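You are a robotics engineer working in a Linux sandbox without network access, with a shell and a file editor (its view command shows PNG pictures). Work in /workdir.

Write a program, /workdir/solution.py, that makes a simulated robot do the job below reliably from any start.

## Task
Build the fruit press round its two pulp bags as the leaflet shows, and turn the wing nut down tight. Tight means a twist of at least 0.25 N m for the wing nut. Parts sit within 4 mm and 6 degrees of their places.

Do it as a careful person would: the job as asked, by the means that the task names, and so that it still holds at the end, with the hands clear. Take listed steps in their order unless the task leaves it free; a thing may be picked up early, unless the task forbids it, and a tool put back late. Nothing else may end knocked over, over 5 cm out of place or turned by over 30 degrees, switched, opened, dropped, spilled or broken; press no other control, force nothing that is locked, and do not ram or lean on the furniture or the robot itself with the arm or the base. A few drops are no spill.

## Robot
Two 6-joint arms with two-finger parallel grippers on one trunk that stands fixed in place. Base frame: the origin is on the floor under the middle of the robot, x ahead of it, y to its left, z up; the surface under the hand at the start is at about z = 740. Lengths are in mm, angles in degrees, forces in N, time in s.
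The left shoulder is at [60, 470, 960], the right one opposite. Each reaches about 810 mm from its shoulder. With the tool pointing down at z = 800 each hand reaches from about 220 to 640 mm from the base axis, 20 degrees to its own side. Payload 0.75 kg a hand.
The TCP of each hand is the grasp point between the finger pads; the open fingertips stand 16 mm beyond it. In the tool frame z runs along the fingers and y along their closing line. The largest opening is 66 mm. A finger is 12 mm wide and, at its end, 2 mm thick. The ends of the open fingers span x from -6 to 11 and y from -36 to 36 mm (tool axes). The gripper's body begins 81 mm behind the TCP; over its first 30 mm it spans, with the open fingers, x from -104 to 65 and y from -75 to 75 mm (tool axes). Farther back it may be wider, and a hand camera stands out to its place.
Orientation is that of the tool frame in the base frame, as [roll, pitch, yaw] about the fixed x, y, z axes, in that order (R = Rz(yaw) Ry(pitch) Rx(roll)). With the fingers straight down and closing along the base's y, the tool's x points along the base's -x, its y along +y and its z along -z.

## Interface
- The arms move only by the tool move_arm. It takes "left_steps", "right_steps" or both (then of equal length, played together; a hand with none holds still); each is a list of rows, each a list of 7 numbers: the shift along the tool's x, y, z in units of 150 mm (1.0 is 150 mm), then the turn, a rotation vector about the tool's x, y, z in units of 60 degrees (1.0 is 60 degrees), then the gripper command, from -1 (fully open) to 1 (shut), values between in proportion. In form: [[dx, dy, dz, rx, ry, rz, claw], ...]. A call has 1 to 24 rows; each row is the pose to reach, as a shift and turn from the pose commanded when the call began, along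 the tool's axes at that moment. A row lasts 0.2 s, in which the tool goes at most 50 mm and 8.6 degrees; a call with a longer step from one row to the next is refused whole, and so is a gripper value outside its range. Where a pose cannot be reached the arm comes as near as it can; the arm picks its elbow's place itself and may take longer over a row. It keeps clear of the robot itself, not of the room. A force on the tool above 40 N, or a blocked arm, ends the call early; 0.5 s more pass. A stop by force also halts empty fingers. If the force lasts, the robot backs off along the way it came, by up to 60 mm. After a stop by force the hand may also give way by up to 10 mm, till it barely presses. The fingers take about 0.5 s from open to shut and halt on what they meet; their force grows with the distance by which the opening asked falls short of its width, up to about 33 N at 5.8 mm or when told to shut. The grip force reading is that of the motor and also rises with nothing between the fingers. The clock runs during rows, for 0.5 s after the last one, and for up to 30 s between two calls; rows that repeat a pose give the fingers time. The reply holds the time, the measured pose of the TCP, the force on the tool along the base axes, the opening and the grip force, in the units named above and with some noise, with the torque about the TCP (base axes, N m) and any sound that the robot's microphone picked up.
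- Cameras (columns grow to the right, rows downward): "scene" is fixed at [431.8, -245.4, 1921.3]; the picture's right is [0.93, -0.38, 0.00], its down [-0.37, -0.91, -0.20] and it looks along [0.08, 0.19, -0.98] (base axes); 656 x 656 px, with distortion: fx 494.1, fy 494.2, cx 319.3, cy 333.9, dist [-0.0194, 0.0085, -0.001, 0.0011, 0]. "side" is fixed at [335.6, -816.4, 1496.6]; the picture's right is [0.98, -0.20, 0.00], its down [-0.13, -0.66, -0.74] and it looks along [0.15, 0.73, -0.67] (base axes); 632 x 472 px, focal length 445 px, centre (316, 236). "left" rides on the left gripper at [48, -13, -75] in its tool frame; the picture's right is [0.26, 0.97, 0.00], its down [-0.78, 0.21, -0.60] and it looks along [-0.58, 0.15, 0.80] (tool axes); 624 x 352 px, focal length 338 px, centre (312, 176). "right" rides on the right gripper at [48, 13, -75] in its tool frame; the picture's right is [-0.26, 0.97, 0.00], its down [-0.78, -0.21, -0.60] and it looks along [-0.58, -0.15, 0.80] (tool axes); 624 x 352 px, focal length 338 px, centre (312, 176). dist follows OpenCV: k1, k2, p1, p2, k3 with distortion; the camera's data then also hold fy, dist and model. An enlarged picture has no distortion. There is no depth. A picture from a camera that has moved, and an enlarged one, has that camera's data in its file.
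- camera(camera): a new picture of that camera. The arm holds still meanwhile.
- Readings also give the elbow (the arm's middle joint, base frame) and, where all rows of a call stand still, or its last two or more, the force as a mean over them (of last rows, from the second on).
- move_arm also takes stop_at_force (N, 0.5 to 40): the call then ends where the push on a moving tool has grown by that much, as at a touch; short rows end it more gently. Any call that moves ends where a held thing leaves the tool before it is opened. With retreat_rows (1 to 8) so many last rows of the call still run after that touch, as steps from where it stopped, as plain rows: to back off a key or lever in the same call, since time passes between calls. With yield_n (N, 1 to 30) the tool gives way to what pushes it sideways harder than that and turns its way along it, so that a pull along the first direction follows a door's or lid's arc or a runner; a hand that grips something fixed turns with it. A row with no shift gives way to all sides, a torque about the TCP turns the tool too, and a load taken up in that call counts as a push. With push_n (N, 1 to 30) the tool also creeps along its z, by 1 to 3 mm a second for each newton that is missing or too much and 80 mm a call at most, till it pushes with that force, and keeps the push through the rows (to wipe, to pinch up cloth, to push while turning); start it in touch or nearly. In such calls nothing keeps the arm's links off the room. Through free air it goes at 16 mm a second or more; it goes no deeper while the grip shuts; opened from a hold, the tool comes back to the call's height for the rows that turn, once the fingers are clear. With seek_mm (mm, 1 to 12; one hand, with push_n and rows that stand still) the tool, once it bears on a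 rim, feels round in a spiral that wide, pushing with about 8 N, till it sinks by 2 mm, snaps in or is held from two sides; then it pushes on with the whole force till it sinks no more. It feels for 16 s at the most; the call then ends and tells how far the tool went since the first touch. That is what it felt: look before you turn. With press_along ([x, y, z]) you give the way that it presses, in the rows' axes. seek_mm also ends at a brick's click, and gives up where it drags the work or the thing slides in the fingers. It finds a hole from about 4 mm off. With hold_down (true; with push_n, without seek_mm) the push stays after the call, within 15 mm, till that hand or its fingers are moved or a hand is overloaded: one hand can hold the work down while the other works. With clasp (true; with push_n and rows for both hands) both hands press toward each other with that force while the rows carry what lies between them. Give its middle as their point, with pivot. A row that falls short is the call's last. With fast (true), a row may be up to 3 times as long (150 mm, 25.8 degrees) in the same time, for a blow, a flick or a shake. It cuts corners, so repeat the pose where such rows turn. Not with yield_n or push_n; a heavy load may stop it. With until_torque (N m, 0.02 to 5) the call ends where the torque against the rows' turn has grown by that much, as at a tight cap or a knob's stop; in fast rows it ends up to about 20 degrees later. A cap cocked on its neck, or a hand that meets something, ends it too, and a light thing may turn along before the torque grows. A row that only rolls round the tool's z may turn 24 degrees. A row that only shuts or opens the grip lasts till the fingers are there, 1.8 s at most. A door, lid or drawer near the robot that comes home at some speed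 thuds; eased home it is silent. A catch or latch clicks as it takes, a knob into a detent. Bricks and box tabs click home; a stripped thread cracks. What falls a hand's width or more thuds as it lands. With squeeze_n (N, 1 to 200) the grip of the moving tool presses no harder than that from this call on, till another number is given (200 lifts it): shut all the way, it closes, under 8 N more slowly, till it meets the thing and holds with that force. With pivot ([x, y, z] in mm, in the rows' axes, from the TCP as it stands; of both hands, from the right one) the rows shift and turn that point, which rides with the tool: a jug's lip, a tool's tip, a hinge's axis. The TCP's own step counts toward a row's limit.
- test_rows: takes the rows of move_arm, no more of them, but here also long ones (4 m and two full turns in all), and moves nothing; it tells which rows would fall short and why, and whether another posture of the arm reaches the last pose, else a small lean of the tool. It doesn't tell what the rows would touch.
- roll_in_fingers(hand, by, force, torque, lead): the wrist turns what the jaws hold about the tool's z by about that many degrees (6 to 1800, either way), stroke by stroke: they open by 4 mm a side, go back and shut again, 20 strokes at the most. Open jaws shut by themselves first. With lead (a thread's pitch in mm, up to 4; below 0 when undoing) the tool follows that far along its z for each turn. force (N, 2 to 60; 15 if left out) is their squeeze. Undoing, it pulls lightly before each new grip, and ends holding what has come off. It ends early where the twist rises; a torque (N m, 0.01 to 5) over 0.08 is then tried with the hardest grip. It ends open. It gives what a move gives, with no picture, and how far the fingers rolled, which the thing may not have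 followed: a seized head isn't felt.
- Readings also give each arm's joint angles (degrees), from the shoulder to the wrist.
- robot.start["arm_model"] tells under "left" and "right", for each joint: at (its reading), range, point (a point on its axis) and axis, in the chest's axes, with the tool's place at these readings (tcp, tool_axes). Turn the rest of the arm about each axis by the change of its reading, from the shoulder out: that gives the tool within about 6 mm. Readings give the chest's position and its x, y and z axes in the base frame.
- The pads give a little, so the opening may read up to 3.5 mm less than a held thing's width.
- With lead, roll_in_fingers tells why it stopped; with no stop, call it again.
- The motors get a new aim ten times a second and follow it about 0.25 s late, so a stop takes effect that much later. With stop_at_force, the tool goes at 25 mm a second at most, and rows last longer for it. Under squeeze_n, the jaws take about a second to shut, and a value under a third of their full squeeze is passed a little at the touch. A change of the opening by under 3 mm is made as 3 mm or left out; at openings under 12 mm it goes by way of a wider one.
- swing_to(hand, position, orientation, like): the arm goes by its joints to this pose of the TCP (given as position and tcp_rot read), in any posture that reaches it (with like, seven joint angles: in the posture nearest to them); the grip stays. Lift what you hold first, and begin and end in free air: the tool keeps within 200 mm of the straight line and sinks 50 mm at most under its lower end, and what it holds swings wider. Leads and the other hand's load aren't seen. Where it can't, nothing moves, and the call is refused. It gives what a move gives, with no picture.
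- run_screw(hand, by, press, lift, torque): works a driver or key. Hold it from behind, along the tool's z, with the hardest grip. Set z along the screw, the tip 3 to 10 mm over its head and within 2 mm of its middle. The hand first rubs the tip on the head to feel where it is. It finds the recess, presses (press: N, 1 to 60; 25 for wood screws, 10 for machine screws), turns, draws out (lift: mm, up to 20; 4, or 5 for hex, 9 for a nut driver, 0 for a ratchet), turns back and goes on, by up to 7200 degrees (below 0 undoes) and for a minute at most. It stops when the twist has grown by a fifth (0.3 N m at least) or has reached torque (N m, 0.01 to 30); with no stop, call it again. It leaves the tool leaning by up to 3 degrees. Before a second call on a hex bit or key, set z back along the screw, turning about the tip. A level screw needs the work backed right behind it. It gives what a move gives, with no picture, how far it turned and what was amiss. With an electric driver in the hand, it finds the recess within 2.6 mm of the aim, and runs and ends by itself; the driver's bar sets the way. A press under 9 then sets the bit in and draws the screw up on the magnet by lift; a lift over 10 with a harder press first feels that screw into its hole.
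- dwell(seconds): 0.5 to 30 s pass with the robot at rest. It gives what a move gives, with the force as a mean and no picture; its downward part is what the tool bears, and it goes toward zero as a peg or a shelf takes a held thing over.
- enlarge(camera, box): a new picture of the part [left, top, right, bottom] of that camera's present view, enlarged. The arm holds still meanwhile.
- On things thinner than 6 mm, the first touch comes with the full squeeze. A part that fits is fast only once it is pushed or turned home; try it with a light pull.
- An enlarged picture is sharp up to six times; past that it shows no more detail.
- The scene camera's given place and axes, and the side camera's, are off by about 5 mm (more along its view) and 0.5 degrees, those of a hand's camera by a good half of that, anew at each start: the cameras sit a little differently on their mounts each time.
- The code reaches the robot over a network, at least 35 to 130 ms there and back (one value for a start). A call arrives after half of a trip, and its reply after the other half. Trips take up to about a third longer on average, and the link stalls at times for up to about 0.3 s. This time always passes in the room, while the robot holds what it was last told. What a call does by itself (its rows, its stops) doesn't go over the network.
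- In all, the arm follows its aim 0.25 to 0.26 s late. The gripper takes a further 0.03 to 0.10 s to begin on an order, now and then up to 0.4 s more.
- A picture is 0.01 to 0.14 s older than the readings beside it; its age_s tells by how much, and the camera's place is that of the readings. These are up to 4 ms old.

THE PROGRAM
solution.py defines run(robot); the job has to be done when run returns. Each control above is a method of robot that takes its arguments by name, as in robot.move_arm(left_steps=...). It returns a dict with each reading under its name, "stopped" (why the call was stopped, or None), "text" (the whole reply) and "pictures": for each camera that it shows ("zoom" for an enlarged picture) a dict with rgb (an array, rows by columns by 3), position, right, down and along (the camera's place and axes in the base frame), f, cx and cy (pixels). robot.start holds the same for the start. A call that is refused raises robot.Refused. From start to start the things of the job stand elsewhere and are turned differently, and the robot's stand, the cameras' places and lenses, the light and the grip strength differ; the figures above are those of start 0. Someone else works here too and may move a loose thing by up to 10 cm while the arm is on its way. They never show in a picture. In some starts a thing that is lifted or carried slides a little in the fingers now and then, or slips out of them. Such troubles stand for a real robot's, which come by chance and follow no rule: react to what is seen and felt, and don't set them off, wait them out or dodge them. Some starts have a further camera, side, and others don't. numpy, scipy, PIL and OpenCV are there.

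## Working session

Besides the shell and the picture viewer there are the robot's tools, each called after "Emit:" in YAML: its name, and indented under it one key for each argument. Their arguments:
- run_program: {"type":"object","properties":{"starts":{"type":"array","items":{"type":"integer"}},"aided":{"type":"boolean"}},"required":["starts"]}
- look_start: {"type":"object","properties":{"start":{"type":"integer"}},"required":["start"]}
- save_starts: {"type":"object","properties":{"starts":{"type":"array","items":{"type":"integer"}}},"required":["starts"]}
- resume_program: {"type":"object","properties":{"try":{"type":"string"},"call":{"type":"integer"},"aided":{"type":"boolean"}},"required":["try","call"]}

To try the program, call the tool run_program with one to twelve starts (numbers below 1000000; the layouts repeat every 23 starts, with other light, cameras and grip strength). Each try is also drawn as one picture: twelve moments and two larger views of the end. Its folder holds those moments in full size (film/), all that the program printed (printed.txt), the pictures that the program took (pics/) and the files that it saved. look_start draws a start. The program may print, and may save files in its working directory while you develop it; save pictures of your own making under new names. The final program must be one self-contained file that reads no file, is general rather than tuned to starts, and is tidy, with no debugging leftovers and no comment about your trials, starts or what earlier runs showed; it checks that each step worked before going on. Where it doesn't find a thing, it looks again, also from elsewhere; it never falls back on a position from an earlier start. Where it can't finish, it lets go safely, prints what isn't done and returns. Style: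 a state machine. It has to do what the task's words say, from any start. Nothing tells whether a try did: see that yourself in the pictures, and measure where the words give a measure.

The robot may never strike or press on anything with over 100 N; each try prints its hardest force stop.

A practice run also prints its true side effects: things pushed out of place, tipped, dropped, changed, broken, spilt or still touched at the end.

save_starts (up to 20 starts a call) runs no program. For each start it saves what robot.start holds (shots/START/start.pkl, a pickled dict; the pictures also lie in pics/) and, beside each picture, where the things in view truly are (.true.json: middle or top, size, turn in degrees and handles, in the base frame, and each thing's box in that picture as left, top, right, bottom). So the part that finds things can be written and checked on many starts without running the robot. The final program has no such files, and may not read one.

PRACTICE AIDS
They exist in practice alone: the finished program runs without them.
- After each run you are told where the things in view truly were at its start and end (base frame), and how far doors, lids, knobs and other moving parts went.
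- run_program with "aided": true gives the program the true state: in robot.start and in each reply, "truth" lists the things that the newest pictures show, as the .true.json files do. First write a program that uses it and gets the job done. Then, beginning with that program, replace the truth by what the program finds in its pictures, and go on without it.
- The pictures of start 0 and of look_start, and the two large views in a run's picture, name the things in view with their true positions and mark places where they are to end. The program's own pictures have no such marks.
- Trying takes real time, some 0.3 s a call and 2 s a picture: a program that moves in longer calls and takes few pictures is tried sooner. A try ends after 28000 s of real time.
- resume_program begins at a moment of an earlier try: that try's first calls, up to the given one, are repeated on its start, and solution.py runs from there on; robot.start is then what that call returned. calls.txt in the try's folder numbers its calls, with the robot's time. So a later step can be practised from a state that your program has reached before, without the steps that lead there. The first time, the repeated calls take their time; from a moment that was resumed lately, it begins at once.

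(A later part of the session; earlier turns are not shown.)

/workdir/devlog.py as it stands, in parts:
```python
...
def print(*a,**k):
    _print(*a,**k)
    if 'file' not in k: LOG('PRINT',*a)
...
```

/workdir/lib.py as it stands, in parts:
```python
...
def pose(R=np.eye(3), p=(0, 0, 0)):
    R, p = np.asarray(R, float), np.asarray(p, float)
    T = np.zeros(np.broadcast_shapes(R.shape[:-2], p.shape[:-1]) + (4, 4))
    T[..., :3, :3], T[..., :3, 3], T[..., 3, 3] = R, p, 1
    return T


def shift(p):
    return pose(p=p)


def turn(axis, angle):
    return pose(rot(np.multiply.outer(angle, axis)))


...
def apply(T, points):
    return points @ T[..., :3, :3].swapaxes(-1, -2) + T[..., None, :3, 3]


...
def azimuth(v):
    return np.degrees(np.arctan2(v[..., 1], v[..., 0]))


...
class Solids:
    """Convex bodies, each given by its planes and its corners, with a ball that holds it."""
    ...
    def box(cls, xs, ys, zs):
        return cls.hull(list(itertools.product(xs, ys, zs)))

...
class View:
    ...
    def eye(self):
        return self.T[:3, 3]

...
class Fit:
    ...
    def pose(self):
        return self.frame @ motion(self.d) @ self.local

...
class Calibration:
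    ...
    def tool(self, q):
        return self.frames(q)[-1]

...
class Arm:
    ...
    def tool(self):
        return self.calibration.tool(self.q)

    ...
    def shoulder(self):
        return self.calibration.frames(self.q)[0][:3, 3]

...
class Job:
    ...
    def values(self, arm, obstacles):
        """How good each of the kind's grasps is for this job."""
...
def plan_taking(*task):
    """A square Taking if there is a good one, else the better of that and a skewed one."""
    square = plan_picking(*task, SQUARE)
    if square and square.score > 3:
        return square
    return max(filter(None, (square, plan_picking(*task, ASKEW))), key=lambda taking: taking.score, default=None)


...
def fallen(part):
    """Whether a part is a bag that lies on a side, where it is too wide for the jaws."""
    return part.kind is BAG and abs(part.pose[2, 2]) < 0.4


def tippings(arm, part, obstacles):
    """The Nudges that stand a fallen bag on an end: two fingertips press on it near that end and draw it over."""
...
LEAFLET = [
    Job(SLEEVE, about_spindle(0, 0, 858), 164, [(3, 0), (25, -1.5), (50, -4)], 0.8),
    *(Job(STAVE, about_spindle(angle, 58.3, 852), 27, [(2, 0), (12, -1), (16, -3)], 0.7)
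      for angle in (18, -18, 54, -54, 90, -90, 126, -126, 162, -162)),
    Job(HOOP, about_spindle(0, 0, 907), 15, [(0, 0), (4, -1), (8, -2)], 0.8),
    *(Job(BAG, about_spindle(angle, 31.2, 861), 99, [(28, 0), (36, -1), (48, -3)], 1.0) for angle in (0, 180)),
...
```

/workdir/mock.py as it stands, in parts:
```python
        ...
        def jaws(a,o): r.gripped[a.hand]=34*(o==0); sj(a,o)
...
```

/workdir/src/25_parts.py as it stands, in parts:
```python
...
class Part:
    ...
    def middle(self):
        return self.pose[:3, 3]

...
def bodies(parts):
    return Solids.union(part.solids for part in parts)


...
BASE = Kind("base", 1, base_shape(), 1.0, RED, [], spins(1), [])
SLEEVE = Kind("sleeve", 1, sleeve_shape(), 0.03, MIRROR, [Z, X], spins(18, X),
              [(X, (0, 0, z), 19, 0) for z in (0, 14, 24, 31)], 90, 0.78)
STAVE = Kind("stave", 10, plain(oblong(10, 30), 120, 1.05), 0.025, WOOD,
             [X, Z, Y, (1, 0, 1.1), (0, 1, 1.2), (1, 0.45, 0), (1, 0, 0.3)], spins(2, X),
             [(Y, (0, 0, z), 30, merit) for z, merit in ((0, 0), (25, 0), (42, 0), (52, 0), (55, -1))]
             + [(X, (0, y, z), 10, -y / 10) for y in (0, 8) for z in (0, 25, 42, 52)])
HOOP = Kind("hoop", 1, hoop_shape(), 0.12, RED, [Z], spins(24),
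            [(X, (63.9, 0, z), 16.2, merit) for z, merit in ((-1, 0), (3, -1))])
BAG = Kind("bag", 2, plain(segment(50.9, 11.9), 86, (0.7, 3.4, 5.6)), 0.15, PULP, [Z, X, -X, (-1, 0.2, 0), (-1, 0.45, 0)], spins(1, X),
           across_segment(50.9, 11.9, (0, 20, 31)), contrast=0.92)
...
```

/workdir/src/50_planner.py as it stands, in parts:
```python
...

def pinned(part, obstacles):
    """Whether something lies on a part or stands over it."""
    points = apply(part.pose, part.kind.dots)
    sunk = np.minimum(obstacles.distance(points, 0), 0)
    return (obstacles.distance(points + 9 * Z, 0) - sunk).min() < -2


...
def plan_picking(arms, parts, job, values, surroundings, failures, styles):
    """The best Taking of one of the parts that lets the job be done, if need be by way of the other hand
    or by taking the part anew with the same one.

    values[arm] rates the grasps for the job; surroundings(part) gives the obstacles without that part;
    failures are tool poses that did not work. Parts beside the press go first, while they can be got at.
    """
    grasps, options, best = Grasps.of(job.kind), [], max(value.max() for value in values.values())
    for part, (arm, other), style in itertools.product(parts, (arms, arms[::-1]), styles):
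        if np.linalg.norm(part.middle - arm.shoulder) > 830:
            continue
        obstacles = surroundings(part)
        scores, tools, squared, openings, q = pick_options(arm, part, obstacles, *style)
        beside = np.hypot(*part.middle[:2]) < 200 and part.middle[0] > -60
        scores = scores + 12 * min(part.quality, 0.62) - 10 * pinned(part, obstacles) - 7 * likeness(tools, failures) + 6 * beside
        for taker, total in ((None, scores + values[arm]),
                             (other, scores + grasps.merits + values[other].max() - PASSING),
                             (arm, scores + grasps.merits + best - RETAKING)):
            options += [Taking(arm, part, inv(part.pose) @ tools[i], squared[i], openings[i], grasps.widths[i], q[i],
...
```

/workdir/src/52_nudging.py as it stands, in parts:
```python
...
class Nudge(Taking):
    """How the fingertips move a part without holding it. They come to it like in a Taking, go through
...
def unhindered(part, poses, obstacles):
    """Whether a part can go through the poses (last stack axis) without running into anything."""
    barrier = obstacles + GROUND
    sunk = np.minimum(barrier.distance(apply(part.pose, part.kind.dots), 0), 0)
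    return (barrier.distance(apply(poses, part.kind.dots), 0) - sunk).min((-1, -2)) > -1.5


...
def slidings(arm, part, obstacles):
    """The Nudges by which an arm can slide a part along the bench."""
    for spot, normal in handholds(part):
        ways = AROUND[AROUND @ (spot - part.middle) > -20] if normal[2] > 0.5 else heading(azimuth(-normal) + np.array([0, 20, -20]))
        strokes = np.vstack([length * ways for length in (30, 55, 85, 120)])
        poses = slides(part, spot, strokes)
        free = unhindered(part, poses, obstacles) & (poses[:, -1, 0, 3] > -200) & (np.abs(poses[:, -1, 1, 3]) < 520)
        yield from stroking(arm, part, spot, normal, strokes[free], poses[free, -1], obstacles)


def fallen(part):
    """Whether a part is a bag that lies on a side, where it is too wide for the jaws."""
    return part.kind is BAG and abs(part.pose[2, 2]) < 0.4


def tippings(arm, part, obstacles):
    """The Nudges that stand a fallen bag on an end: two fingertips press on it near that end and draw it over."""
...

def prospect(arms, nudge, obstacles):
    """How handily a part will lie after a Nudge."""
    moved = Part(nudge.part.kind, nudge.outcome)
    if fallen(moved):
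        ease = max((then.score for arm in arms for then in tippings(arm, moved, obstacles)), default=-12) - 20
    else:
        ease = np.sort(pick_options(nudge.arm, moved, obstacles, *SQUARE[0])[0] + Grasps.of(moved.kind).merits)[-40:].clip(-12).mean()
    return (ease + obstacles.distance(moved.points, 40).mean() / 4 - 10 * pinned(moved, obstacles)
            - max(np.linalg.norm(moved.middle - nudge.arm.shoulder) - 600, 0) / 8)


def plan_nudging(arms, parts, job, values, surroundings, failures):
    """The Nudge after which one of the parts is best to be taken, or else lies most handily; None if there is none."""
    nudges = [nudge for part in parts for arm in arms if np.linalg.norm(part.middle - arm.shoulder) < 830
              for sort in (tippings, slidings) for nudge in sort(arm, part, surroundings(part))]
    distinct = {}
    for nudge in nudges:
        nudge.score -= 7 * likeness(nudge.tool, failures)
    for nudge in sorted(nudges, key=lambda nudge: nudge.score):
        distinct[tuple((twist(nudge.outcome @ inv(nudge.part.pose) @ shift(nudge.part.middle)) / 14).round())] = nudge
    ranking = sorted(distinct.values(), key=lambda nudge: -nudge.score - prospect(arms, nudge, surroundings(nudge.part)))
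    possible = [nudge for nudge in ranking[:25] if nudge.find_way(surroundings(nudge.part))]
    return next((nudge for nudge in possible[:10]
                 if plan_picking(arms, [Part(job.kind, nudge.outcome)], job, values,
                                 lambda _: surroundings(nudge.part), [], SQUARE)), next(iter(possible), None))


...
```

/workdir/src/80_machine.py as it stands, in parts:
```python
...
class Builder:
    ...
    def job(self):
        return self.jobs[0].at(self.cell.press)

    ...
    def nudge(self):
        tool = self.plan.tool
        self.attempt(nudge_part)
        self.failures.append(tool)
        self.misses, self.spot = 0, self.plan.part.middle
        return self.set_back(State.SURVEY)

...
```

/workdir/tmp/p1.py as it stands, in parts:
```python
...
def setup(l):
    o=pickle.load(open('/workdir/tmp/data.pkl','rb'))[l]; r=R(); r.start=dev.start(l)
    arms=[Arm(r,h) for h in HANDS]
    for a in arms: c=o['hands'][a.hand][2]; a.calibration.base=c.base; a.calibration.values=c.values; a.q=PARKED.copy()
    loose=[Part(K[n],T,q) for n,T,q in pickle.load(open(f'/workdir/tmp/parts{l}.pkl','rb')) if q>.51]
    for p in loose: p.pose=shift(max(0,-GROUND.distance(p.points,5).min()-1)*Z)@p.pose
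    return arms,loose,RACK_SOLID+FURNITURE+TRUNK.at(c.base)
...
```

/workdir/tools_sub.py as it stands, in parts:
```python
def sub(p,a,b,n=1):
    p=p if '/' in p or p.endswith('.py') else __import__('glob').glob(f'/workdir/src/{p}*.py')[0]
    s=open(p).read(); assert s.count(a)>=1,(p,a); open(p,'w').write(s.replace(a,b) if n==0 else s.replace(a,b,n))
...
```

```bash
cd /workdir && cat src/45_arm.py src/20_kit.py src/55_leaflet.py; cat tmp/p4.py | head -30
```

```text
# ---------------------------------------------------------------- driving an arm

def read_pose(reply, hand):
    return pose(Rotation.from_euler("xyz", reply[f"{hand}_tcp_rot"], degrees=True).as_matrix(), reply[f"{hand}_position"])


class Slack:
    """How far the soft joints come to rest from their aim: they sag under weight and stick within a band.

    A Kalman filter for each joint follows an offset and the width of that band.
    """
    SAG = np.array([0, 0.135, 0.11, 0.2, 0.1, 0.2])
    SOFTNESS = np.degrees(1 / np.array([65, 120, 150, 20, 60, 15]))
    NOISE = np.array([0.07, 0.14, 0.22, 0.14, 0.2, 0.25])
    DRIFT = np.array([0.0003, 0.002, 0.002, 0.001, 0.001, 0.001])

    def __init__(self, hand):
        self.hand, self.weight = hand, 0.0
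        self.state = np.column_stack([np.zeros(6), [0.12, 0.85, 0.35, 0.33, 0.33, 0.2]])
        self.covariance = np.array([spread([sigma, sigma]) for sigma in self.NOISE])

    def carry(self, weight):
        self.covariance[:, 0, 0] += (self.SOFTNESS * [0, 2, 1, 0.3, 0.5, 0.1] * (weight - self.weight)) ** 2
        self.weight = weight

    def ways(self, change):
        return np.clip(change / self.NOISE, -1, 1)

    def lag(self, q, change):
        """Reading minus aim, at the end of a change of the joints."""
        own = gravity(self.hand, q)
        sag = self.SAG * own + self.SOFTNESS * (gravity(self.hand, q, self.weight) - own)
        return sag + self.state[:, 0] - self.state[:, 1] * self.ways(change)

    def strain(self, q, force):
        """How far beyond the readings q the joints have to aim to exert a force (base frame)."""
        return self.SOFTNESS * np.degrees((force[..., None, :] @ jacobian(self.hand, q)[..., :3, :])[..., 0, :]) / 1000

    def learn(self, aim, q, change, travel):
        self.covariance[:, 0, 0] += np.minimum(self.DRIFT * travel, self.NOISE) ** 2 + (0.25 * self.NOISE) ** 2
        row = np.column_stack([np.ones(6), -self.ways(change)])
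        gain = (self.covariance @ row[..., None])[..., 0]
        variance = (gain * row).sum(1) + self.NOISE ** 2
        moved = np.abs(change) > self.NOISE
        self.state += gain * (moved * (q - aim - self.lag(q, change)) / variance)[:, None]
        self.covariance -= gain[:, :, None] * gain[:, None] * (moved / variance)[:, None, None]


class Arm:
    """One arm with its gripper and camera. What it holds is load, a Part whose pose is in the tool frame."""

    def __init__(self, robot, hand):
        self.robot, self.hand = robot, hand
        self.aim = read_pose(robot.start, hand)
        self.calibration = Calibration(hand, inv(self.aim) @ camera_pose(robot.start["pictures"][hand]))
        self.slack, self.claw, self.load, self.width, self.push = Slack(hand), -1.0, None, 0.0, 0 * Z
        self.sample = View.of(robot.start["pictures"][hand], np.eye(4))
        self.read(robot.start)

    def read(self, reply):
        rough = np.delete(reply[f"{self.hand}_joint angles"], 2)
        self.q = joints_near(self.hand, rough, read_pose(reply, self.hand))
        self.opening = reply[f"{self.hand}_opening"]

    @property
    def tool(self):
        return self.calibration.tool(self.q)

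    @property
    def shoulder(self):
        return self.calibration.frames(self.q)[0][:3, 3]

    @property
    def parked(self):
        return np.abs(joints_near(self.hand, self.q, self.aim) - PARKED).max() < 5

    @property
    def held(self):
        """The load where it is in the world."""
        return Part(self.load.kind, self.tool @ self.load.pose)

    def hold(self, load):
        self.load = load
        self.slack.carry(load.kind.weight if load else 0.0)

    def solids(self, q=None, opening=None):
        """The arm's bodies, without its load."""
        frames = self.calibration.frames(self.q if q is None else q)
        hand = finger_solids(self.opening if opening is None else opening) + HAND_SOLID
        return hand.at(frames[6]) + FOREARM_SOLID.at(frames[2]) + UPPER_ARM_SOLID.at(frames[1])

    def room(self, q, obstacles, most=30.0):
        """How far the hand, its load and the forearm are from the obstacles at the readings q."""
        frames = self.calibration.frames(q)
        points = [hand_points(frames[6], self.opening), apply(frames[2], FOREARM_BALLS[:, :3])]
        radii = [HAND_BALLS[:, 3], FOREARM_BALLS[:, 3]]
        if self.load:
            points.append(apply(frames[6] @ self.load.pose, self.load.kind.dots))
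            radii.append(np.zeros(len(self.load.kind.dots)))
        return obstacles.gap(np.concatenate(points, -2), np.concatenate(radii), most).min(-1)

    def joints(self, T, near):
        """The readings for a tool pose, in the wrist posture of the readings near."""
        both = self.calibration.joints(T)
        apart = np.nan_to_num(np.abs(both - near).max(-1), nan=np.inf)
        if apart.min() > 90:
            raise OutOfReach(f"a pose is out of the {self.hand} arm's reach")
        return both[apart.argmin()]

    def follow(self, tools, near):
        """The readings for a row of tool poses, beginning near the readings given."""
        return list(itertools.accumulate(tools, lambda q, T: self.joints(T, q), initial=near))[1:]

    def swing(self, *stops):
        """Goes through the readings stops by the joints."""
        aims = [joints_near(self.hand, self.q, self.aim)]
        for before, q in zip([self.q, *stops], stops):
            aim, last = q - self.slack.lag(q, q - before), aims[-1]
            if last[4] * aim[4] < 0:
                parts = (last[4] - np.sign(last[4]) * np.array([14, -14])) / (last[4] - aim[4])
                near, far = last + np.outer(parts.clip(0, 1), aim - last)
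                self.play(forward(self.hand, np.vstack([aims, self.leg(last, near)])[1:]))
                self.pass_straight_wrist(near, far)
                aims = [far]
            aims += [*self.leg(aims[-1], aim), aim]
        self.play(forward(self.hand, np.array(aims[1:])))
        if (np.abs(self.q - stops[-1]) > [25, 12, 12, 12, 12, 25]).any():
            raise Trouble(f"the {self.hand} arm did not get where it was sent")

    def leg(self, start, end):
        """Joint angles from start to end, in steps that a row can make."""
        way = forward(self.hand, np.linspace(start, end, 41))
        steps = np.linalg.norm(twist(inv(way[:-1]) @ way[1:]).reshape(-1, 2, 3), axis=2)
        return np.linspace(start, end, int(max((40 * steps / [46, 8]).max(), np.abs(end - start).max() / 12)) + 2)[1:]

    def pass_straight_wrist(self, start, end):
        """Bends the wrist over to its other side, which tool poses alone do not make sure of."""
        T = forward(self.hand, end)
        try:
            reply = self.robot.swing_to(hand=self.hand, position=T[:3, 3].tolist(), like=np.insert(end, 2, 0).tolist(),
                                        orientation=Rotation.from_matrix(T[:3, :3]).as_euler("xyz", degrees=True).tolist())
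        except self.robot.Refused:
            self.play(forward(self.hand, self.leg(start, end)))
        else:
            self.conclude(reply, T)

    def conclude(self, reply, aim):
        """Takes in the reply to a move; after a stop the arm aims at where it is."""
        self.read(reply)
        self.aim = forward(self.hand, self.q) if reply["stopped"] else aim
        if reply["stopped"]:
            raise Stopped(f"the {self.hand} arm stopped: {reply['stopped']}")

    def play(self, aims, **options):
        """Sends the tool through aims (base frame), one for each row."""
        rows = int(max(np.linalg.norm(twist(inv(self.aim) @ aims[0]).reshape(2, 3), axis=1) / [48, 8.3])) + 1
        aims = np.vstack([between(self.aim, aims[0], np.arange(1, rows + 1) / rows), aims[1:]])
        for some in np.split(aims, range(24, len(aims), 24)):
            steps = np.c_[twist(inv(self.aim) @ some) / [150, 150, 150, 60, 60, 60], np.full(len(some), self.claw)]
            self.conclude(self.robot.move_arm(**{f"{self.hand}_steps": steps.tolist()}, **options), some[-1])

    def glide(self, *tools, pace=14.0, spin=4.0, free=True, forces=None, **options):
        """Moves the tool on straight lines through world poses, by up to pace mm and spin degrees a row.
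        Free: it touches nothing. forces: what it is to exert at each of the poses."""
        path, changes, pushes, here = [self.q], [], [self.push], self.tool
        for T, force in zip(tools, np.broadcast_to(0.0 if forces is None else forces, (len(tools), 3))):
            step, first = twist(inv(here) @ T), len(path) - 1
            count = int((np.linalg.norm([step[:3], step[3:], force - pushes[-1]], axis=1) / [pace, spin, 2.5]).max()) + 1
            pushes += list(np.linspace(pushes[-1], force, count + 1)[1:])
            for stop in between(here, T, np.arange(1, count + 1) / count):
                path.append(self.joints(stop, path[-1]))
                changes.append(path[-1] - path[max(first, len(path) - 1 - int(20 / pace + 1))])
            here = T
        q = np.array(path[1:])
        aims = q - self.slack.lag(q, np.array(changes)) + self.slack.strain(q, pushes[1:] @ self.calibration.base[:3, :3])
        self.push = 0 * Z
        self.play(forward(self.hand, np.vstack([aims, aims[-1]])), **options)
        self.push = pushes[-1]
        if free and forces is None:
            self.slack.learn(aims[-1], self.q, changes[-1], np.abs(path[-1] - path[0]).sum())

    def miss(self, T, point):
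        """Where a point (tool frame) is, from where it would be with the tool at T."""
        return (self.tool - T)[:3] @ np.append(point, 1)

    def settle(self, T, point, tolerance, tries=4, height=0.4):
        """Aims at T again until a point (tool frame) is near enough; height tells how much its height counts."""
        for _ in range(tries):
            if np.linalg.norm(self.miss(T, point) * [1, 1, height]) < tolerance:
                break
            self.glide(T)

    def lower(self, T, point):
        """Lowers the tool to T, pushing a little where it stays high; tells whether a point (tool frame) got there."""
        push = 0.0
        for _ in range(3):
            self.glide(shift(-push * Z) @ T, pace=7, free=False)
            miss = self.miss(T, point)
            if not 2.5 < miss[2] < 9:
                break
            push += min(miss[2], 5)
        return miss[2] < 3.5 and np.hypot(*miss[:2]) < 7

    def set_jaws(self, opening):
        claw, aims = float(np.clip(1 - 2 * opening / FULL_OPENING, -1, 1)), np.array([self.aim] * 2)
        if claw != self.claw or abs(opening - self.opening) > 3:
            self.claw = claw
            try:
                self.play(aims, squeeze_n=200)
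            except Stopped:
                self.play(aims)

    def sight(self, tool, opening, part, cover):
        """How many stretches of a part's edges the camera would see with the tool at a pose."""
        self.sample.T, self.sample.cover = tool @ self.calibration.mount, finger_solids(opening).grown(2).at(tool)
        return self.sample.shown(part.edges, cover + part.core).sum()

    def picture(self, cover=Solids()):
        """A view from the hand's camera, placed by the calibration."""
        picture = self.robot.camera(camera=self.hand)["pictures"][self.hand]
        self.q = joints_near(self.hand, self.q, camera_pose(picture) @ inv(self.calibration.given_mount))
        view = View.of(picture, np.eye(4))
        view.q, view.opening, view.others = self.q, self.opening, cover
        return self.place(view)

    def place(self, view):
        """Gives one of this arm's views the pose that the calibration expects."""
        view.T, view.doubt = self.calibration.expect(view.q)
        view.cover = finger_solids(view.opening).grown(2).at(self.calibration.tool(view.q)) + view.others
        return view

    def calibrate(self, view, built, cover=Solids()):
        """Learns from the fixed things in one of this arm's views; tells whether it showed them clearly."""
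        fit = locate_camera(self.place(view), built, cover)
        if fit:
            self.calibration.learn(view.q, view.T, fit.information)
            view.cover = finger_solids(view.opening).grown(2).at(view.T @ inv(self.calibration.mount)) + view.others
        return fit is not None


# ---------------------------------------------------------------- the bench

TABLE, MAT, RACK, FLOOR, SPINDLE_TOP = 740.0, 752.0, 776.0, 818.0, 982.0
MAT_OUTLINE = oblong(330, 860) + [-50, 0]
SOCKETS = [oblong(39.4, 19.2) + [38.2 + x, 258.2 + y] for x in (-33, 33) for y in range(-92, 93, 46)]

GROUND = Solids.box((-255, 600), (-590, 590), (TABLE - 40, TABLE)) + Solids.prism(MAT_OUTLINE, TABLE - 10, MAT)
RACK_SOLID = Solids.union(Solids.prism(outline, MAT - 10, RACK) for outline in SOCKETS)
BENCH = GROUND + RACK_SOLID
BENCH_EDGES = Edges.union([Edges.wall(MAT_OUTLINE, 0, MAT, "top", 16),
                           *(Edges.wall(outline, 0, RACK, "top", 14) for outline in SOCKETS)])
OTHER_EDGES = Edges.union([Edges.wall(oblong(900, 1180) + [195, 0], 0, TABLE, "top", 30),
                           Edges.wall(MAT_OUTLINE, TABLE, MAT, "foot", 16),
                           *(Edges.wall(outline, MAT, RACK, "foot sides", 14) for outline in SOCKETS),
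                           *(Edges.wall(oblong(31.4, 11.4)[::-1] + outline.mean(0), 0, RACK, "top", 14)
                             for outline in SOCKETS)])
# The counter beside the table and the leaflet's stand, with room for what lies on them.
FURNITURE = Solids.box((-300, 600), (-900, -600), (700, 830)) + Solids.box((370, 600), (-320, 320), (700, 1050))


# ---------------------------------------------------------------- the leaflet

def about_spindle(angle, radius, height):
    return turn(Z, angle) @ shift((radius, 0, height))


LEAFLET = [
    Job(SLEEVE, about_spindle(0, 0, 858), 164, [(3, 0), (25, -1.5), (50, -4)], 0.8),
    *(Job(STAVE, about_spindle(angle, 58.3, 852), 27, [(2, 0), (12, -1), (16, -3)], 0.7)
      for angle in (18, -18, 54, -54, 90, -90, 126, -126, 162, -162)),
    Job(HOOP, about_spindle(0, 0, 907), 15, [(0, 0), (4, -1), (8, -2)], 0.8),
    *(Job(BAG, about_spindle(angle, 31.2, 861), 99, [(28, 0), (36, -1), (48, -3)], 1.0) for angle in (0, 180)),
    *(Job(BOARD, about_spindle(angle, 30.2, 915), 13, [(1, 0), (4, -1), (7, -2.5)], 0.8) for angle in (90, -90)),
    *(Job(BLOCK, about_spindle(angle, 21.5, 938), 3, [(0, 0)], 0.8) for angle in (0, 180)),
    Job(PLATE, about_spindle(0, 0, 956), 32, [(0, 0), (5, -1)], 0.8),
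    Job(NUT, about_spindle(np.arange(0, 180, 30), 0, 987.2), 8, [(2, 0)], 0.6),
]
import sys; sys.path.insert(0,'/workdir/tmp')
from p1 import *
import lib, collections
def case(l,f):
    arms,_,stands=setup(l); _,nb,loose,i=f; loose=[Part(K[n],T) for n,T in loose]; built=[Part(BASE,np.eye(4))]+[Part(j.kind,j.goals[0]) for j in LEAFLET[:nb-1]]
    return arms,loose,loose[i],LEAFLET[nb-1],(lambda but:stands+bodies(p for p in loose+built if p is not but))
def diag(l):
    out=''
    for f in pickle.load(open(f'/workdir/tmp/fails{l}.pkl','rb')):
        arms,loose,p,job,sur=case(l,f); ob=sur(p); c=collections.Counter()
        for a in arms:
            if np.linalg.norm(p.middle-a.shoulder)>830: continue
            for st in SQUARE+ASKEW:
                s,tools,sq,op,q=pick_options(a,p,ob,*st); c['opts']+=np.isfinite(s).sum()
                for i in ranked(s,3):
                    t=Taking(a,p,inv(p.pose)@tools[i],sq[i],op[i],Grasps.of(p.kind).widths[i],q[i],0)
                    c['noway' if not way_out(a,t.tool,t.q,t.opening,ob+p.solids,backward(t.tool)) else 'nosight' if not t.find_way(ob) else 'nolift' if not way_out(a,t.tool,t.q,t.width,ob,[Z],Part(p.kind,inv(t.approach))) else 'ok']+=1
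        out+=f'{l} {p.kind.name}{p.middle.round()} {dict(c)}\n'.replace('np.int64','')
    return out
if __name__=='__main__':
    from multiprocessing import Pool
    for o in Pool(2).imap(diag,list(map(int,sys.argv[1:])) or range(23)): print(o,end='')
```

```bash
cd /workdir && grep -n "BAG" src/25_parts.py && sed -n '/^def bag/,/^$/p' src/25_parts.py && cat tmp/p1.py | head -40 && ./build.sh && time ./py tmp/t1.py 9 10
```

```text
138:BAG = Kind("bag", 2, plain(segment(50.9, 11.9), 86, (0.7, 3.4, 5.6)), 0.15, PULP, [Z, X, -X, (-1, 0.2, 0), (-1, 0.45, 0)], spins(1, X),
151:KINDS = (HOOP, BAG, NUT, PLATE, BOARD, BLOCK, SLEEVE, STAVE)
from dv import *
import sys
K={k.name:k for k in KINDS}
class R: pass
def setup(l):
    o=pickle.load(open('/workdir/tmp/data.pkl','rb'))[l]; r=R(); r.start=dev.start(l)
    arms=[Arm(r,h) for h in HANDS]
    for a in arms: c=o['hands'][a.hand][2]; a.calibration.base=c.base; a.calibration.values=c.values; a.q=PARKED.copy()
    loose=[Part(K[n],T,q) for n,T,q in pickle.load(open(f'/workdir/tmp/parts{l}.pkl','rb')) if q>.51]
    for p in loose: p.pose=shift(max(0,-GROUND.distance(p.points,5).min()-1)*Z)@p.pose
    return arms,loose,RACK_SOLID+FURNITURE+TRUNK.at(c.base)
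def one(l):
    arms,loose,stands=setup(l); built=[Part(BASE,np.eye(4))]; out=f'{l}:'; t=time.process_time(); fails=[]
    for job in LEAFLET:
        parts=[p for p in loose if p.kind is job.kind]
        sur=lambda but:stands+bodies(p for p in loose+built if p is not but)
        V={a:job.values(a,sur(None)) for a in arms}; tk=None
        for tag,st in (('',SQUARE),('~',ASKEW)):
            if parts and not tk: tk=plan_picking(arms,parts,job,V,sur,st,[]); tg=tag
        if tk:
            loose.remove(tk.part); w='' if not tk.taker else 'v' if tk.taker is tk.arm else '>'
            if tg or tk.score<6 or w=='v': out+=f' {job.kind.name[:2]}{tg}{w}{tk.score:.0f}'
        elif parts:
            p=parts[0]; fails.append((l,len(built),[(x.kind.name,x.pose) for x in loose],loose.index(p))); loose.remove(p); a=min(arms,key=lambda a:np.linalg.norm(p.middle-a.shoulder)); d=p.middle-a.shoulder
            out+=f' FAIL-{job.kind.name}{p.middle.round().astype(int).tolist()} r{np.hypot(*d[:2]):.0f} up{p.pose[2,:3].round(1).tolist()} az{(azimuth(p.pose[:,2 if abs(p.pose[2,2])<.7 else 1])-azimuth(d)+90)%180-90:.0f}'.replace(', ',',')
        built.append(Part(job.kind,job.goals[0]))
    pickle.dump(fails,open(f'/workdir/tmp/fails{l}.pkl','wb'))
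    return out+f' {time.process_time()-t:.0f}s'
if __name__=='__main__':
    for k in KINDS: t=time.process_time(); print(k.name,Grasps.of(k).poses.shape[:2],round(time.process_time()-t,2),end='; ')
    print()
    from multiprocessing import Pool
    for o in Pool(2).imap(one,list(map(int,sys.argv[1:])) or range(23)): print(o)
9 bag[ 152 -135 762] ax[ 0.5 0.8 -0 ] up-0.9
  slide r tip[ 108 -166 767] dir[ 0.4 0.4 -0.8] x-0.0 q[22 52 70 28 29 42] stroke[ 6 29 0] to [ 163 -114 762] ax[ 0.7 0.7 -0 ] sc 3.9
  slide r tip[ 114 -136 767] dir[ 0.4 0.4 -0.8] x0.6 q[ 25 55 65 25 30 136] stroke[12 27 0] to [177 -95 762] ax[ 0.8 0.6 -0 ] sc 3.0
  slide r tip[ 152 -146 763] dir[ 0.7 0.1 -0.7] x-0.0 q[ 32 58 65 121 -20 -20] stroke[29 8 0] to [196 -84 762] ax[ 0.7 0.7 -0 ] sc 0.9 -> take -3 10s
10 bag[ 31 -494 761] ax[ 0.1 1 -0.1] up-1.0
  slide r tip[  2 -441 769] dir[ 0.1 -0.6 -0.8] x-0.0 q[ 16 42 88 -40 63 32] stroke[-12 -27 -0] to [ 29 -513 761] ax[-0.2 1 -0.1] sc 4.0
  slide r tip[ 43 -561 766] dir[ 0 0 -1] x0.0 q[-13 44 75  0 60 64] stroke[-15 26  0] to [ 16 -486 761] ax[-0.1 1 -0.1] sc 4.0
  slide r tip[ -21 -439 769] dir[ 0.1 -0.6 -0.8] x-0.0 q[ 17 39 95 -41 61 35] stroke[ -7 -29 -0] to [ 17 -506 761] ax[-0.3 0.9 -0.1] sc 4.1
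  slide r tip[ 40 -551 766] dir[-0  0.2 -1 ] x-0.0 q[-16 47 72 13 66 -26] stroke[-19 23  0] to [  1 -481 761] ax[-0.3 1 -0.1] sc 4.0
  slide r tip[ -45 -441 769] dir[ 0.3 -0.5 -0.8] x-0.0 q[ 18 31 113 -54 45 33] stroke[ -2 -30 -0] to [  5 -500 761] ax[-0.5 0.9 -0.1] sc 4.1 14s
real	0m16.081s
user	0m26.838s
sys	0m0.229s
```

```bash
cd /workdir && sed -n 60,151p src/25_parts.py | cut -c1-200 | sed -n '60,92p'; cat > tmp/t2.py <<'E'
import sys; sys.path.insert(0,'/workdir/tmp')
from p4 import *
np.set_printoptions(linewidth=200,suppress=True)
l=9
arms,loose,stands=setup(l); built=[Part(BASE,np.eye(4))]+[Part(j.kind,j.goals[0]) for j in LEAFLET[:12]]
loose=[p for p in loose if p.kind not in (STAVE,SLEEVE,HOOP)]
sur=lambda but:stands+bodies(p for p in loose+built if p is not but); job=LEAFLET[12]; V={a:job.values(a,sur(None)) for a in arms}
print([(p.kind.name,p.middle.round()) for p in loose]); print([a.shoulder.round() for a in arms])
p=[p for p in loose if fallen(p)][0]
p.pose=shift([44,51,0])@p.pose
tk=plan_taking(arms,[p],job,V,sur,[])
if tk: print(tk.approach.round(1),tk.width,tk.opening,tk.tool.round(1))
print(BAG.pinches)
E
./py tmp/t2.py
```

```text
def across_segment(radius, cut, zs):
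    """Pinches from the flat to the round side of a segment; off its middle they squeeze it out."""
    ys = (0, 10, -10, 15, -15, 19, -19)
    widths = [np.sqrt(radius ** 2 - max(abs(y) - 5, 0) ** 2) - cut for y in ys]
    return [(X, ((width + cut - radius) / 2, y, z), width, -(y / 11) ** 2) for y, width in zip(ys, widths) for z in zs]


WOOD, MIRROR = [(-0.25, 0.25, -0.14, 1)], [(-1, 0.2, -1, 1)]
RED, PULP, IRON = [(0.28, 2, -1, 1), (-0.2, 2, -1, -0.14)], [(-0.08, 0.7, -1, -0.14)], [(-1, 0.0, -1, -0.11)]

BASE = Kind("base", 1, base_shape(), 1.0, RED, [], spins(1), [])
SLEEVE = Kind("sleeve", 1, sleeve_shape(), 0.03, MIRROR, [Z, X], spins(18, X),
              [(X, (0, 0, z), 19, 0) for z in (0, 14, 24, 31)], 90, 0.78)
STAVE = Kind("stave", 10, plain(oblong(10, 30), 120, 1.05), 0.025, WOOD,
             [X, Z, Y, (1, 0, 1.1), (0, 1, 1.2), (1, 0.45, 0), (1, 0, 0.3)], spins(2, X),
             [(Y, (0, 0, z), 30, merit) for z, merit in ((0, 0), (25, 0), (42, 0), (52, 0), (55, -1))]
             + [(X, (0, y, z), 10, -y / 10) for y in (0, 8) for z in (0, 25, 42, 52)])
HOOP = Kind("hoop", 1, hoop_shape(), 0.12, RED, [Z], spins(24),
            [(X, (63.9, 0, z), 16.2, merit) for z, merit in ((-1, 0), (3, -1))])
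BAG = Kind("bag", 2, plain(segment(50.9, 11.9), 86, (0.7, 3.4, 5.6)), 0.15, PULP, [Z, X, -X, (-1, 0.2, 0), (-1, 0.45, 0)], spins(1, X),
           across_segment(50.9, 11.9, (0, 20, 31)), contrast=0.92)
BOARD = Kind("board", 2, plain(segment(51.7, 8.5), 22, (0.8, 1, 1.1)), 0.05, WOOD,
             [Z, (0.45, 0, 1), (-0.45, 0, 1), (0, 0.45, 1), (0, -0.45, 1)], spins(1, X),
             across_segment(51.7, 8.5, (0, 4))
             + [(Z, (x, y, 0), 22, -1) for x, y in ((10, 0), (-11, 0), (-11, 36), (2, 25))])
BLOCK = Kind("block", 2, plain(oblong(22, 80), 24, 0.8), 0.03, WOOD, [Z, Y], spins(2, X),
             [(axis, y * Y + side * np.cross(axis, Y), width, -y / 30)
              for axis, width in ((X, 22), (Z, 24)) for y in (0, 18, 31) for side in (0, 4)])
PLATE = Kind("plate", 1, plate_shape(), 0.15, IRON, [Z], spins(2, X),
             [(Y, (x, 0, 0), 34, -x / 15) for x in (0, 14, 27)] + [(Z, (26, 0, 0), 12, -2)])
NUT = Kind("nut", 1, nut_shape(), 0.1, RED, [Z, Y, -Z, (0.4, 0, 1), (0, 0.4, 1)], spins(2),
           [(Y, (0, 0, z), 34, 0) for z in (-5, 0, 5)] + [(Y, (33, 0, 10), 12, -2), (Z, (0, 11, 0), 26, -1)])
KINDS = (HOOP, BAG, NUT, PLATE, BOARD, BLOCK, SLEEVE, STAVE)
[('bag', array([  83., -420.,  797.])), ('bag', array([ 152., -135.,  762.])), ('nut', array([-189., -364.,  765.])), ('plate', array([-214., -243.,  760.])), ('board', array([ -11., -195.,  764.])), ('board', array([ -10., -325.,  764.])), ('block', array([  50., -266.,  765.])), ('block', array([-191., -468.,  754.]))]
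[array([-464.,  494.,  961.]), array([-462., -452.,  959.])]
[[  0.2  -0.9   0.5  -6.8]
 [  0.7  -0.2  -0.6  20.5]
 [  0.6   0.5   0.6 -42.6]
 [  0.    0.    0.    1. ]] 38.008015388312124 61.699821401266256 [[  -0.3    0.7    0.6  159.6]
 [   0.9    0.1    0.3 -110.9]
 [   0.1    0.7   -0.7  777.2]
 [   0.     0.     0.     1. ]]
[(array([1., 0., 0.]), (np.float64(0.0), 0, 0), np.float64(39.0), -0.0), (array([1., 0., 0.]), (np.float64(0.0), 0, 20), np.float64(39.0), -0.0), (array([1., 0., 0.]), (np.float64(0.0), 0, 31), np.float64(39.0), -0.0), (array([1., 0., 0.]), (np.float64(-0.12308743648369713), 10, 0), np.float64(38.753825127032606), -0.8264462809917354), (array([1., 0., 0.]), (np.float64(-0.12308743648369713), 10, 20), np.float64(38.753825127032606), -0.8264462809917354), (array([1., 0., 0.]), (np.float64(-0.12308743648369713), 10, 31), np.float64(38.753825127032606), -0.8264462809917354), (array([1., 0., 0.]), (np.float64(-0.12308743648369713), -10, 0), np.float64(38.753825127032606), -0.8264462809917354), (array([1., 0., 0.]), (np.float64(-0.12308743648369713), -10, 20), np.float64(38.753825127032606), -0.8264462809917354), (array([1., 0., 0.]), (np.float64(-0.12308743648369713), -10, 31), np.float64(38.753825127032606), -0.8264462809917354), (array([1., 0., 0.]), (np.float64(-0.49599230584393794), 15, 0), np.float64(38.008015388312124), -1.8595041322314048), (array([1., 0., 0.]), (np.float64(-0.49599230584393794), 15, 20), np.float64(38.008015388312124), -1.8595041322314048), (array([1., 0., 0.]), (np.float64(-0.49599230584393794), 15, 31), np.float64(38.008015388312124), -1.8595041322314048), (array([1., 0., 0.]), (np.float64(-0.49599230584393794), -15, 0), np.float64(38.008015388312124), -1.8595041322314048), (array([1., 0., 0.]), (np.float64(-0.49599230584393794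), -15, 20), np.float64(38.008015388312124), -1.8595041322314048), (array([1., 0., 0.]), (np.float64(-0.49599230584393794), -15, 31), np.float64(38.008015388312124), -1.8595041322314048), (array([1., 0., 0.]), (np.float64(-0.9816020140263362), 19, 0), np.float64(37.03679597194733), -2.9834710743801653), (array([1., 0., 0.]), (np.float64(-0.9816020140263362), 19, 20), np.float64(37.03679597194733), -2.9834710743801653), (array([1., 0., 0.]), (np.float64(-0.9816020140263362), 19, 31), np.float64(37.03679597194733), -2.9834710743801653), (array([1., 0., 0.]), (np.float64(-0.9816020140263362), -19, 0), np.float64(37.03679597194733), -2.9834710743801653), (array([1., 0., 0.]), (np.float64(-0.9816020140263362), -19, 20), np.float64(37.03679597194733), -2.9834710743801653), (array([1., 0., 0.]), (np.float64(-0.9816020140263362), -19, 31), np.float64(37.03679597194733), -2.9834710743801653)]
```

```bash
cd /workdir && cat > tmp/t2.py <<'E'
import sys; sys.path.insert(0,'/workdir/tmp')
from p4 import *
np.set_printoptions(linewidth=200,suppress=True)
arms,loose,stands=setup(9); a=arms[1]
p=[p for p in loose if fallen(p)][0]
R=p.pose.copy(); R[:3,3]=0; R=turn(Z,-azimuth(R[:3,2]))@R
import lib
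G=lib.GROUND; lib.GROUND=Solids.box((-900,900),(-900,900),(700,740))
print('     ',' '.join(f'{x:4d}' for x in range(-90,91,15)))
for r in range(280,800,40):
    row=[]
    for ang in range(-90,91,15):
        p.pose=shift([a.shoulder[0]+r,a.shoulder[1],761])@turn(Z,ang)@R
        s=max((n.score for n in tippings(a,p,Solids())),default=np.nan); row.append(f'{s:4.0f}' if s==s else '   .')
    print(r,' ',' '.join(row))
E
./py tmp/t2.py
```

```text
       -90  -75  -60  -45  -30  -15    0   15   30   45   60   75   90
280      5    5    5    5    5    5    5    5    5    5    5    5    5
320      5    5    5    5    5    4    4    4    5    5    5    5    5
360      5    5    5    5    5    4    4    4    5    5    5    5    5
400      5    5    5    5    5    4    4    4    5    5    5    5    5
440      5    5    5    5    4    4    4    4    4    5    5    5    5
480      5    5    5    5    4    3    3    3    4    5    5    5    5
520      4    5    5    5    4    3    2    3    4    5    5    5    4
560      1    4    5    5    4    2    1    2    4    5    5    4    1
600      .    2    5    5    4    2    1    2    4    5    5    2    .
640      .    .    3    5    5    3    2    3    5    5    3    .    .
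680      .    .    .    4    5    3    3    3    5    4    .    .    .
720      .    .    .    .    3    3    3    3    3    .    .    .    .
760      .    .    .    .    .    0    .    0    .    .    .    .    .
```

```bash
cd /workdir && cat tools_sub.py && grep -n "def gone" -A4 src/*.py && grep -n "^AROUND" src/*.py && PYTHONPATH=. python - <<'E'
from tools_sub import *
f='src/52_nudging.py'
sub(f,'np.array([0, 20, -20]))','np.array([0, 18, -18, 33, -33]))')
sub(f,'''def fallen(part):
    """Whether a part is a bag that lies on a side, where it is too wide for the jaws."""
    return part.kind is BAG and abs(part.pose[2, 2]) < 0.4


''','')
sub(f,'''def prospect(arms, nudge, obstacles):
    """How handily a part will lie after a Nudge."""
    moved = Part(nudge.part.kind, nudge.outcome)
    if fallen(moved):
        ease = max((then.score for arm in arms for then in tippings(arm, moved, obstacles)), default=-12) - 20
''','''def tippable(arms, part, obstacles):
    """The score of the best Nudge that stands a part up; None if there is none."""
    return max((nudge.score for arm in arms for nudge in tippings(arm, part, obstacles)), default=None)


def havens(arms, part, obstacles):
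    """Poses round a fallen bag from which it could be stood up."""
    spots = part.middle + list(itertools.product(range(-100, 101, 50), range(-100, 101, 50), [0]))
    poses = (shift(spots)[:, None] @ turn(Z, np.arange(-75, 91, 25)) @ shift(-part.middle) @ part.pose).reshape(-1, 4, 4)
    return [T for T in poses[unhindered(part, poses[:, None], obstacles)] if tippable(arms, Part(BAG, T), obstacles)]


def prospect(arms, nudge, obstacles, refuges):
    """How handily a part will lie after a Nudge; refuges are its havens, if it is a fallen bag."""
    moved = Part(nudge.part.kind, nudge.outcome)
    if fallen(moved):
        farther = min((np.linalg.norm(apply(T - moved.pose, BAG.corners), axis=1).mean() for T in refuges), default=0)
        ease = (tippable(arms, moved, obstacles) or -6 - farther / 3) - 20
''')
sub(f,'''    ranking = sorted(distinct.values(), key=lambda nudge: -nudge.score - prospect(arms, nudge, surroundings(nudge.part)))
''','''    refuges = {part: havens(arms, part, surroundings(part)) for part in parts if fallen(part)}
    ranking = sorted(distinct.values(),
                     key=lambda nudge: -nudge.score - prospect(arms, nudge, surroundings(nudge.part), refuges.get(nudge.part)))
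''')
f='src/50_planner.py'
sub(f,'''def pinned(part, obstacles):''','''def fallen(part):
    """Whether a part is a bag that lies on its flat or its round side, where it is too wide for the jaws."""
    return part.kind is BAG and abs(part.pose[2, 2]) < 0.4 and abs(part.pose[2, 0]) > 0.75


def pinned(part, obstacles):''')
sub(f,'''        if np.linalg.norm(part.middle - arm.shoulder) > 830:
            continue''','''        if np.linalg.norm(part.middle - arm.shoulder) > 830 or fallen(part):
            continue''')
E
./build.sh && time ./py tmp/t1.py 9 10 1 4 7 16 19
```

```text
def sub(p,a,b,n=1):
    p=p if '/' in p or p.endswith('.py') else __import__('glob').glob(f'/workdir/src/{p}*.py')[0]
    s=open(p).read(); assert s.count(a)>=1,(p,a); open(p,'w').write(s.replace(a,b) if n==0 else s.replace(a,b,n))
def swap(p,start,end,new):
    """replace from the text start up to (not including) the text end"""
    p=p if '/' in p or p.endswith('.py') else __import__('glob').glob(f'/workdir/src/{p}*.py')[0]
    s=open(p).read(); i=s.index(start); j=s.index(end,i+1) if end else len(s); open(p,'w').write(s[:i]+new+s[j:])
src/10_geometry.py:106:def gone(A, B):
src/10_geometry.py-107-    """How far one pose is from another, in mm and degrees together."""
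src/10_geometry.py-108-    return np.linalg.norm(twist(inv(A) @ B))
src/10_geometry.py-109-
src/10_geometry.py-110-
src/10_geometry.py:90:AROUND = heading(np.arange(0, 360, 18))
9 bag[ 152 -135 762] ax[ 0.5 0.8 -0 ] up-0.9
  slide r tip[ 108 -166 767] dir[ 0.4 0.4 -0.8] x-0.0 q[22 52 70 28 29 42] stroke[27 12 0] to [ 178 -121 762] ax[ 0.5 0.9 -0 ] sc 3.4
  slide r tip[ 136 -154 767] dir[ 0.5 0.3 -0.8] x-0.0 q[27 55 62 -2 26 89] stroke[-1 30 0] to [ 182 -100 762] ax[ 0.7 0.7 -0 ] sc 3.2
  slide r tip[ 133 -123 767] dir[ 0.5 0.6 -0.7] x-0.7 q[ 24 57 64 51 23 -69] stroke[29 7 0] to [210 -91 762] ax[ 0.7 0.8 -0 ] sc 1.8 NONE 6s
10 bag[ 31 -494 761] ax[ 0.1 1 -0.1] up-1.0
  slide r tip[ 33 -444 756] dir[ 0.1 -0.6 -0.8] x-0.0 q[ 14 48 79 -39 65 29] stroke[ 14 -26 -0] to [ 39 -520 761] ax[ 0.2 1 -0.1] sc 4.0
  slide r tip[  9 -564 763] dir[ 0.2 -0 -1 ] x-0.0 q[-14 33 99  2 36 81] stroke[-19 52  0] to [ 34 -484 761] ax[ 0.6 0.8 -0.1] sc 3.4
  slide r tip[ 39 -424 769] dir[-0.1 -0.6 -0.8] x-0.6 q[ 15 53 65 -31 82 127] stroke[-70 -48 -0] to [ -1 -520 761] ax[-0  1 -0.1] sc 2.6
  TIP r tip[ -3 -488 788] dir[ 0 -0.5 -0.8] x-0.5 q[ 9 37 93 -37 60 117] stroke[ -2 62 -33] to [ -4 -459 781] ax[-0 0 -1] sc 3.6 -> take 11 3s
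1 bag[ -30 -477 762] ax[ 0.7 -0.7 0.1] up-1.0
  slide r tip[ -68 -446 753] dir[ 0.3 -0.5 -0.8] x-0.0 q[ 23 38 103 -55 47 31] stroke[ 13 -54 -0] to [ -10 -518 762] ax[ 0.9 -0.4 0.1] sc 3.4
  TIP r tip[ -39 -505 789] dir[ 0.6 -0.3 -0.8] x-0.6 q[ 9 27 119 -94 21 121] stroke[-56 26 -33] to [ -65 -493 782] ax[ 0 -0 1] sc 3.0 -> take 5 3s
4 bag[ 174 -315 763] ax[-1 -0.2 -0.1] up1.0
  slide r tip[ 127 -335 765] dir[ 0.7 0.5 -0.5] x-0.9 q[ 1 45 101 -48 -38 38] stroke[ 50 -22 -0] to [ 213 -323 763] ax[-0.8 -0.5 -0.1] sc 3.3
  TIP r tip[ 187 -340 791] dir[ 0.5 0.3 -0.8] x-0.6 q[  3  50  72 -133 -34 125] stroke[-53 -34 -31] to [ 162 -356 784] ax[-0 -0 -1] sc 4.5 -> take 7 5s
7 bag[ 174 -351 762] ax[-1 -0.3 -0.1] up1.0
  slide r tip[ 129 -377 763] dir[ 0.5 0.3 -0.8] x-0.0 q[-0 47 82 47 26 30] stroke[ 53 -16 -0] to [ 213 -353 762] ax[-0.8 -0.6 -0.1] sc 2.6
  TIP r tip[ 189 -374 790] dir[ 0.5 0.4 -0.8] x0.6 q[ -3 55 63 48 40 111] stroke[-48 -40 -31] to [ 166 -393 783] ax[-0 -0 -1] sc 4.7 -> take 12 5s
16 bag[ 165 -271 761] ax[0.7 0.7 0.1] up-1.0
  slide r tip[ 115 -293 769] dir[ 0.3 0.5 -0.8] x0.6 q[ 4 50 74 49 42 98] stroke[54 12 0] to [ 217 -255 761] ax[0.6 0.8 0.1] sc 2.1
  TIP r tip[ 197 -280 788] dir[ 0.4 0.5 -0.8] x0.6 q[ 4 63 47 44 48 113] stroke[-40 -48 -32] to [ 179 -302 781] ax[0 0 1] sc 3.2 -> take 5 7s
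19 bag[ 168 -341 769] ax[-0.8 -0.6 0.1] up1.0
  slide r tip[ 206 -378 756] dir[ 0.5 0.3 -0.8] x-0.0 q[-2 59 58 37 36 40] stroke[-28 10  0] to [ 144 -327 769] ax[-0.9 -0.5 0.1] sc 3.3
  TIP r tip[ 119 -341 801] dir[ 0.4 0.2 -0.9] x-0.4 q[ 5 43 76 21 41 -32] stroke[-58 -32 -25] to [ 88 -358 796] ax[-0 -0 -1] sc 3.2 -> take 13 6s
real	0m22.106s
user	0m41.952s
sys	0m0.267s
```

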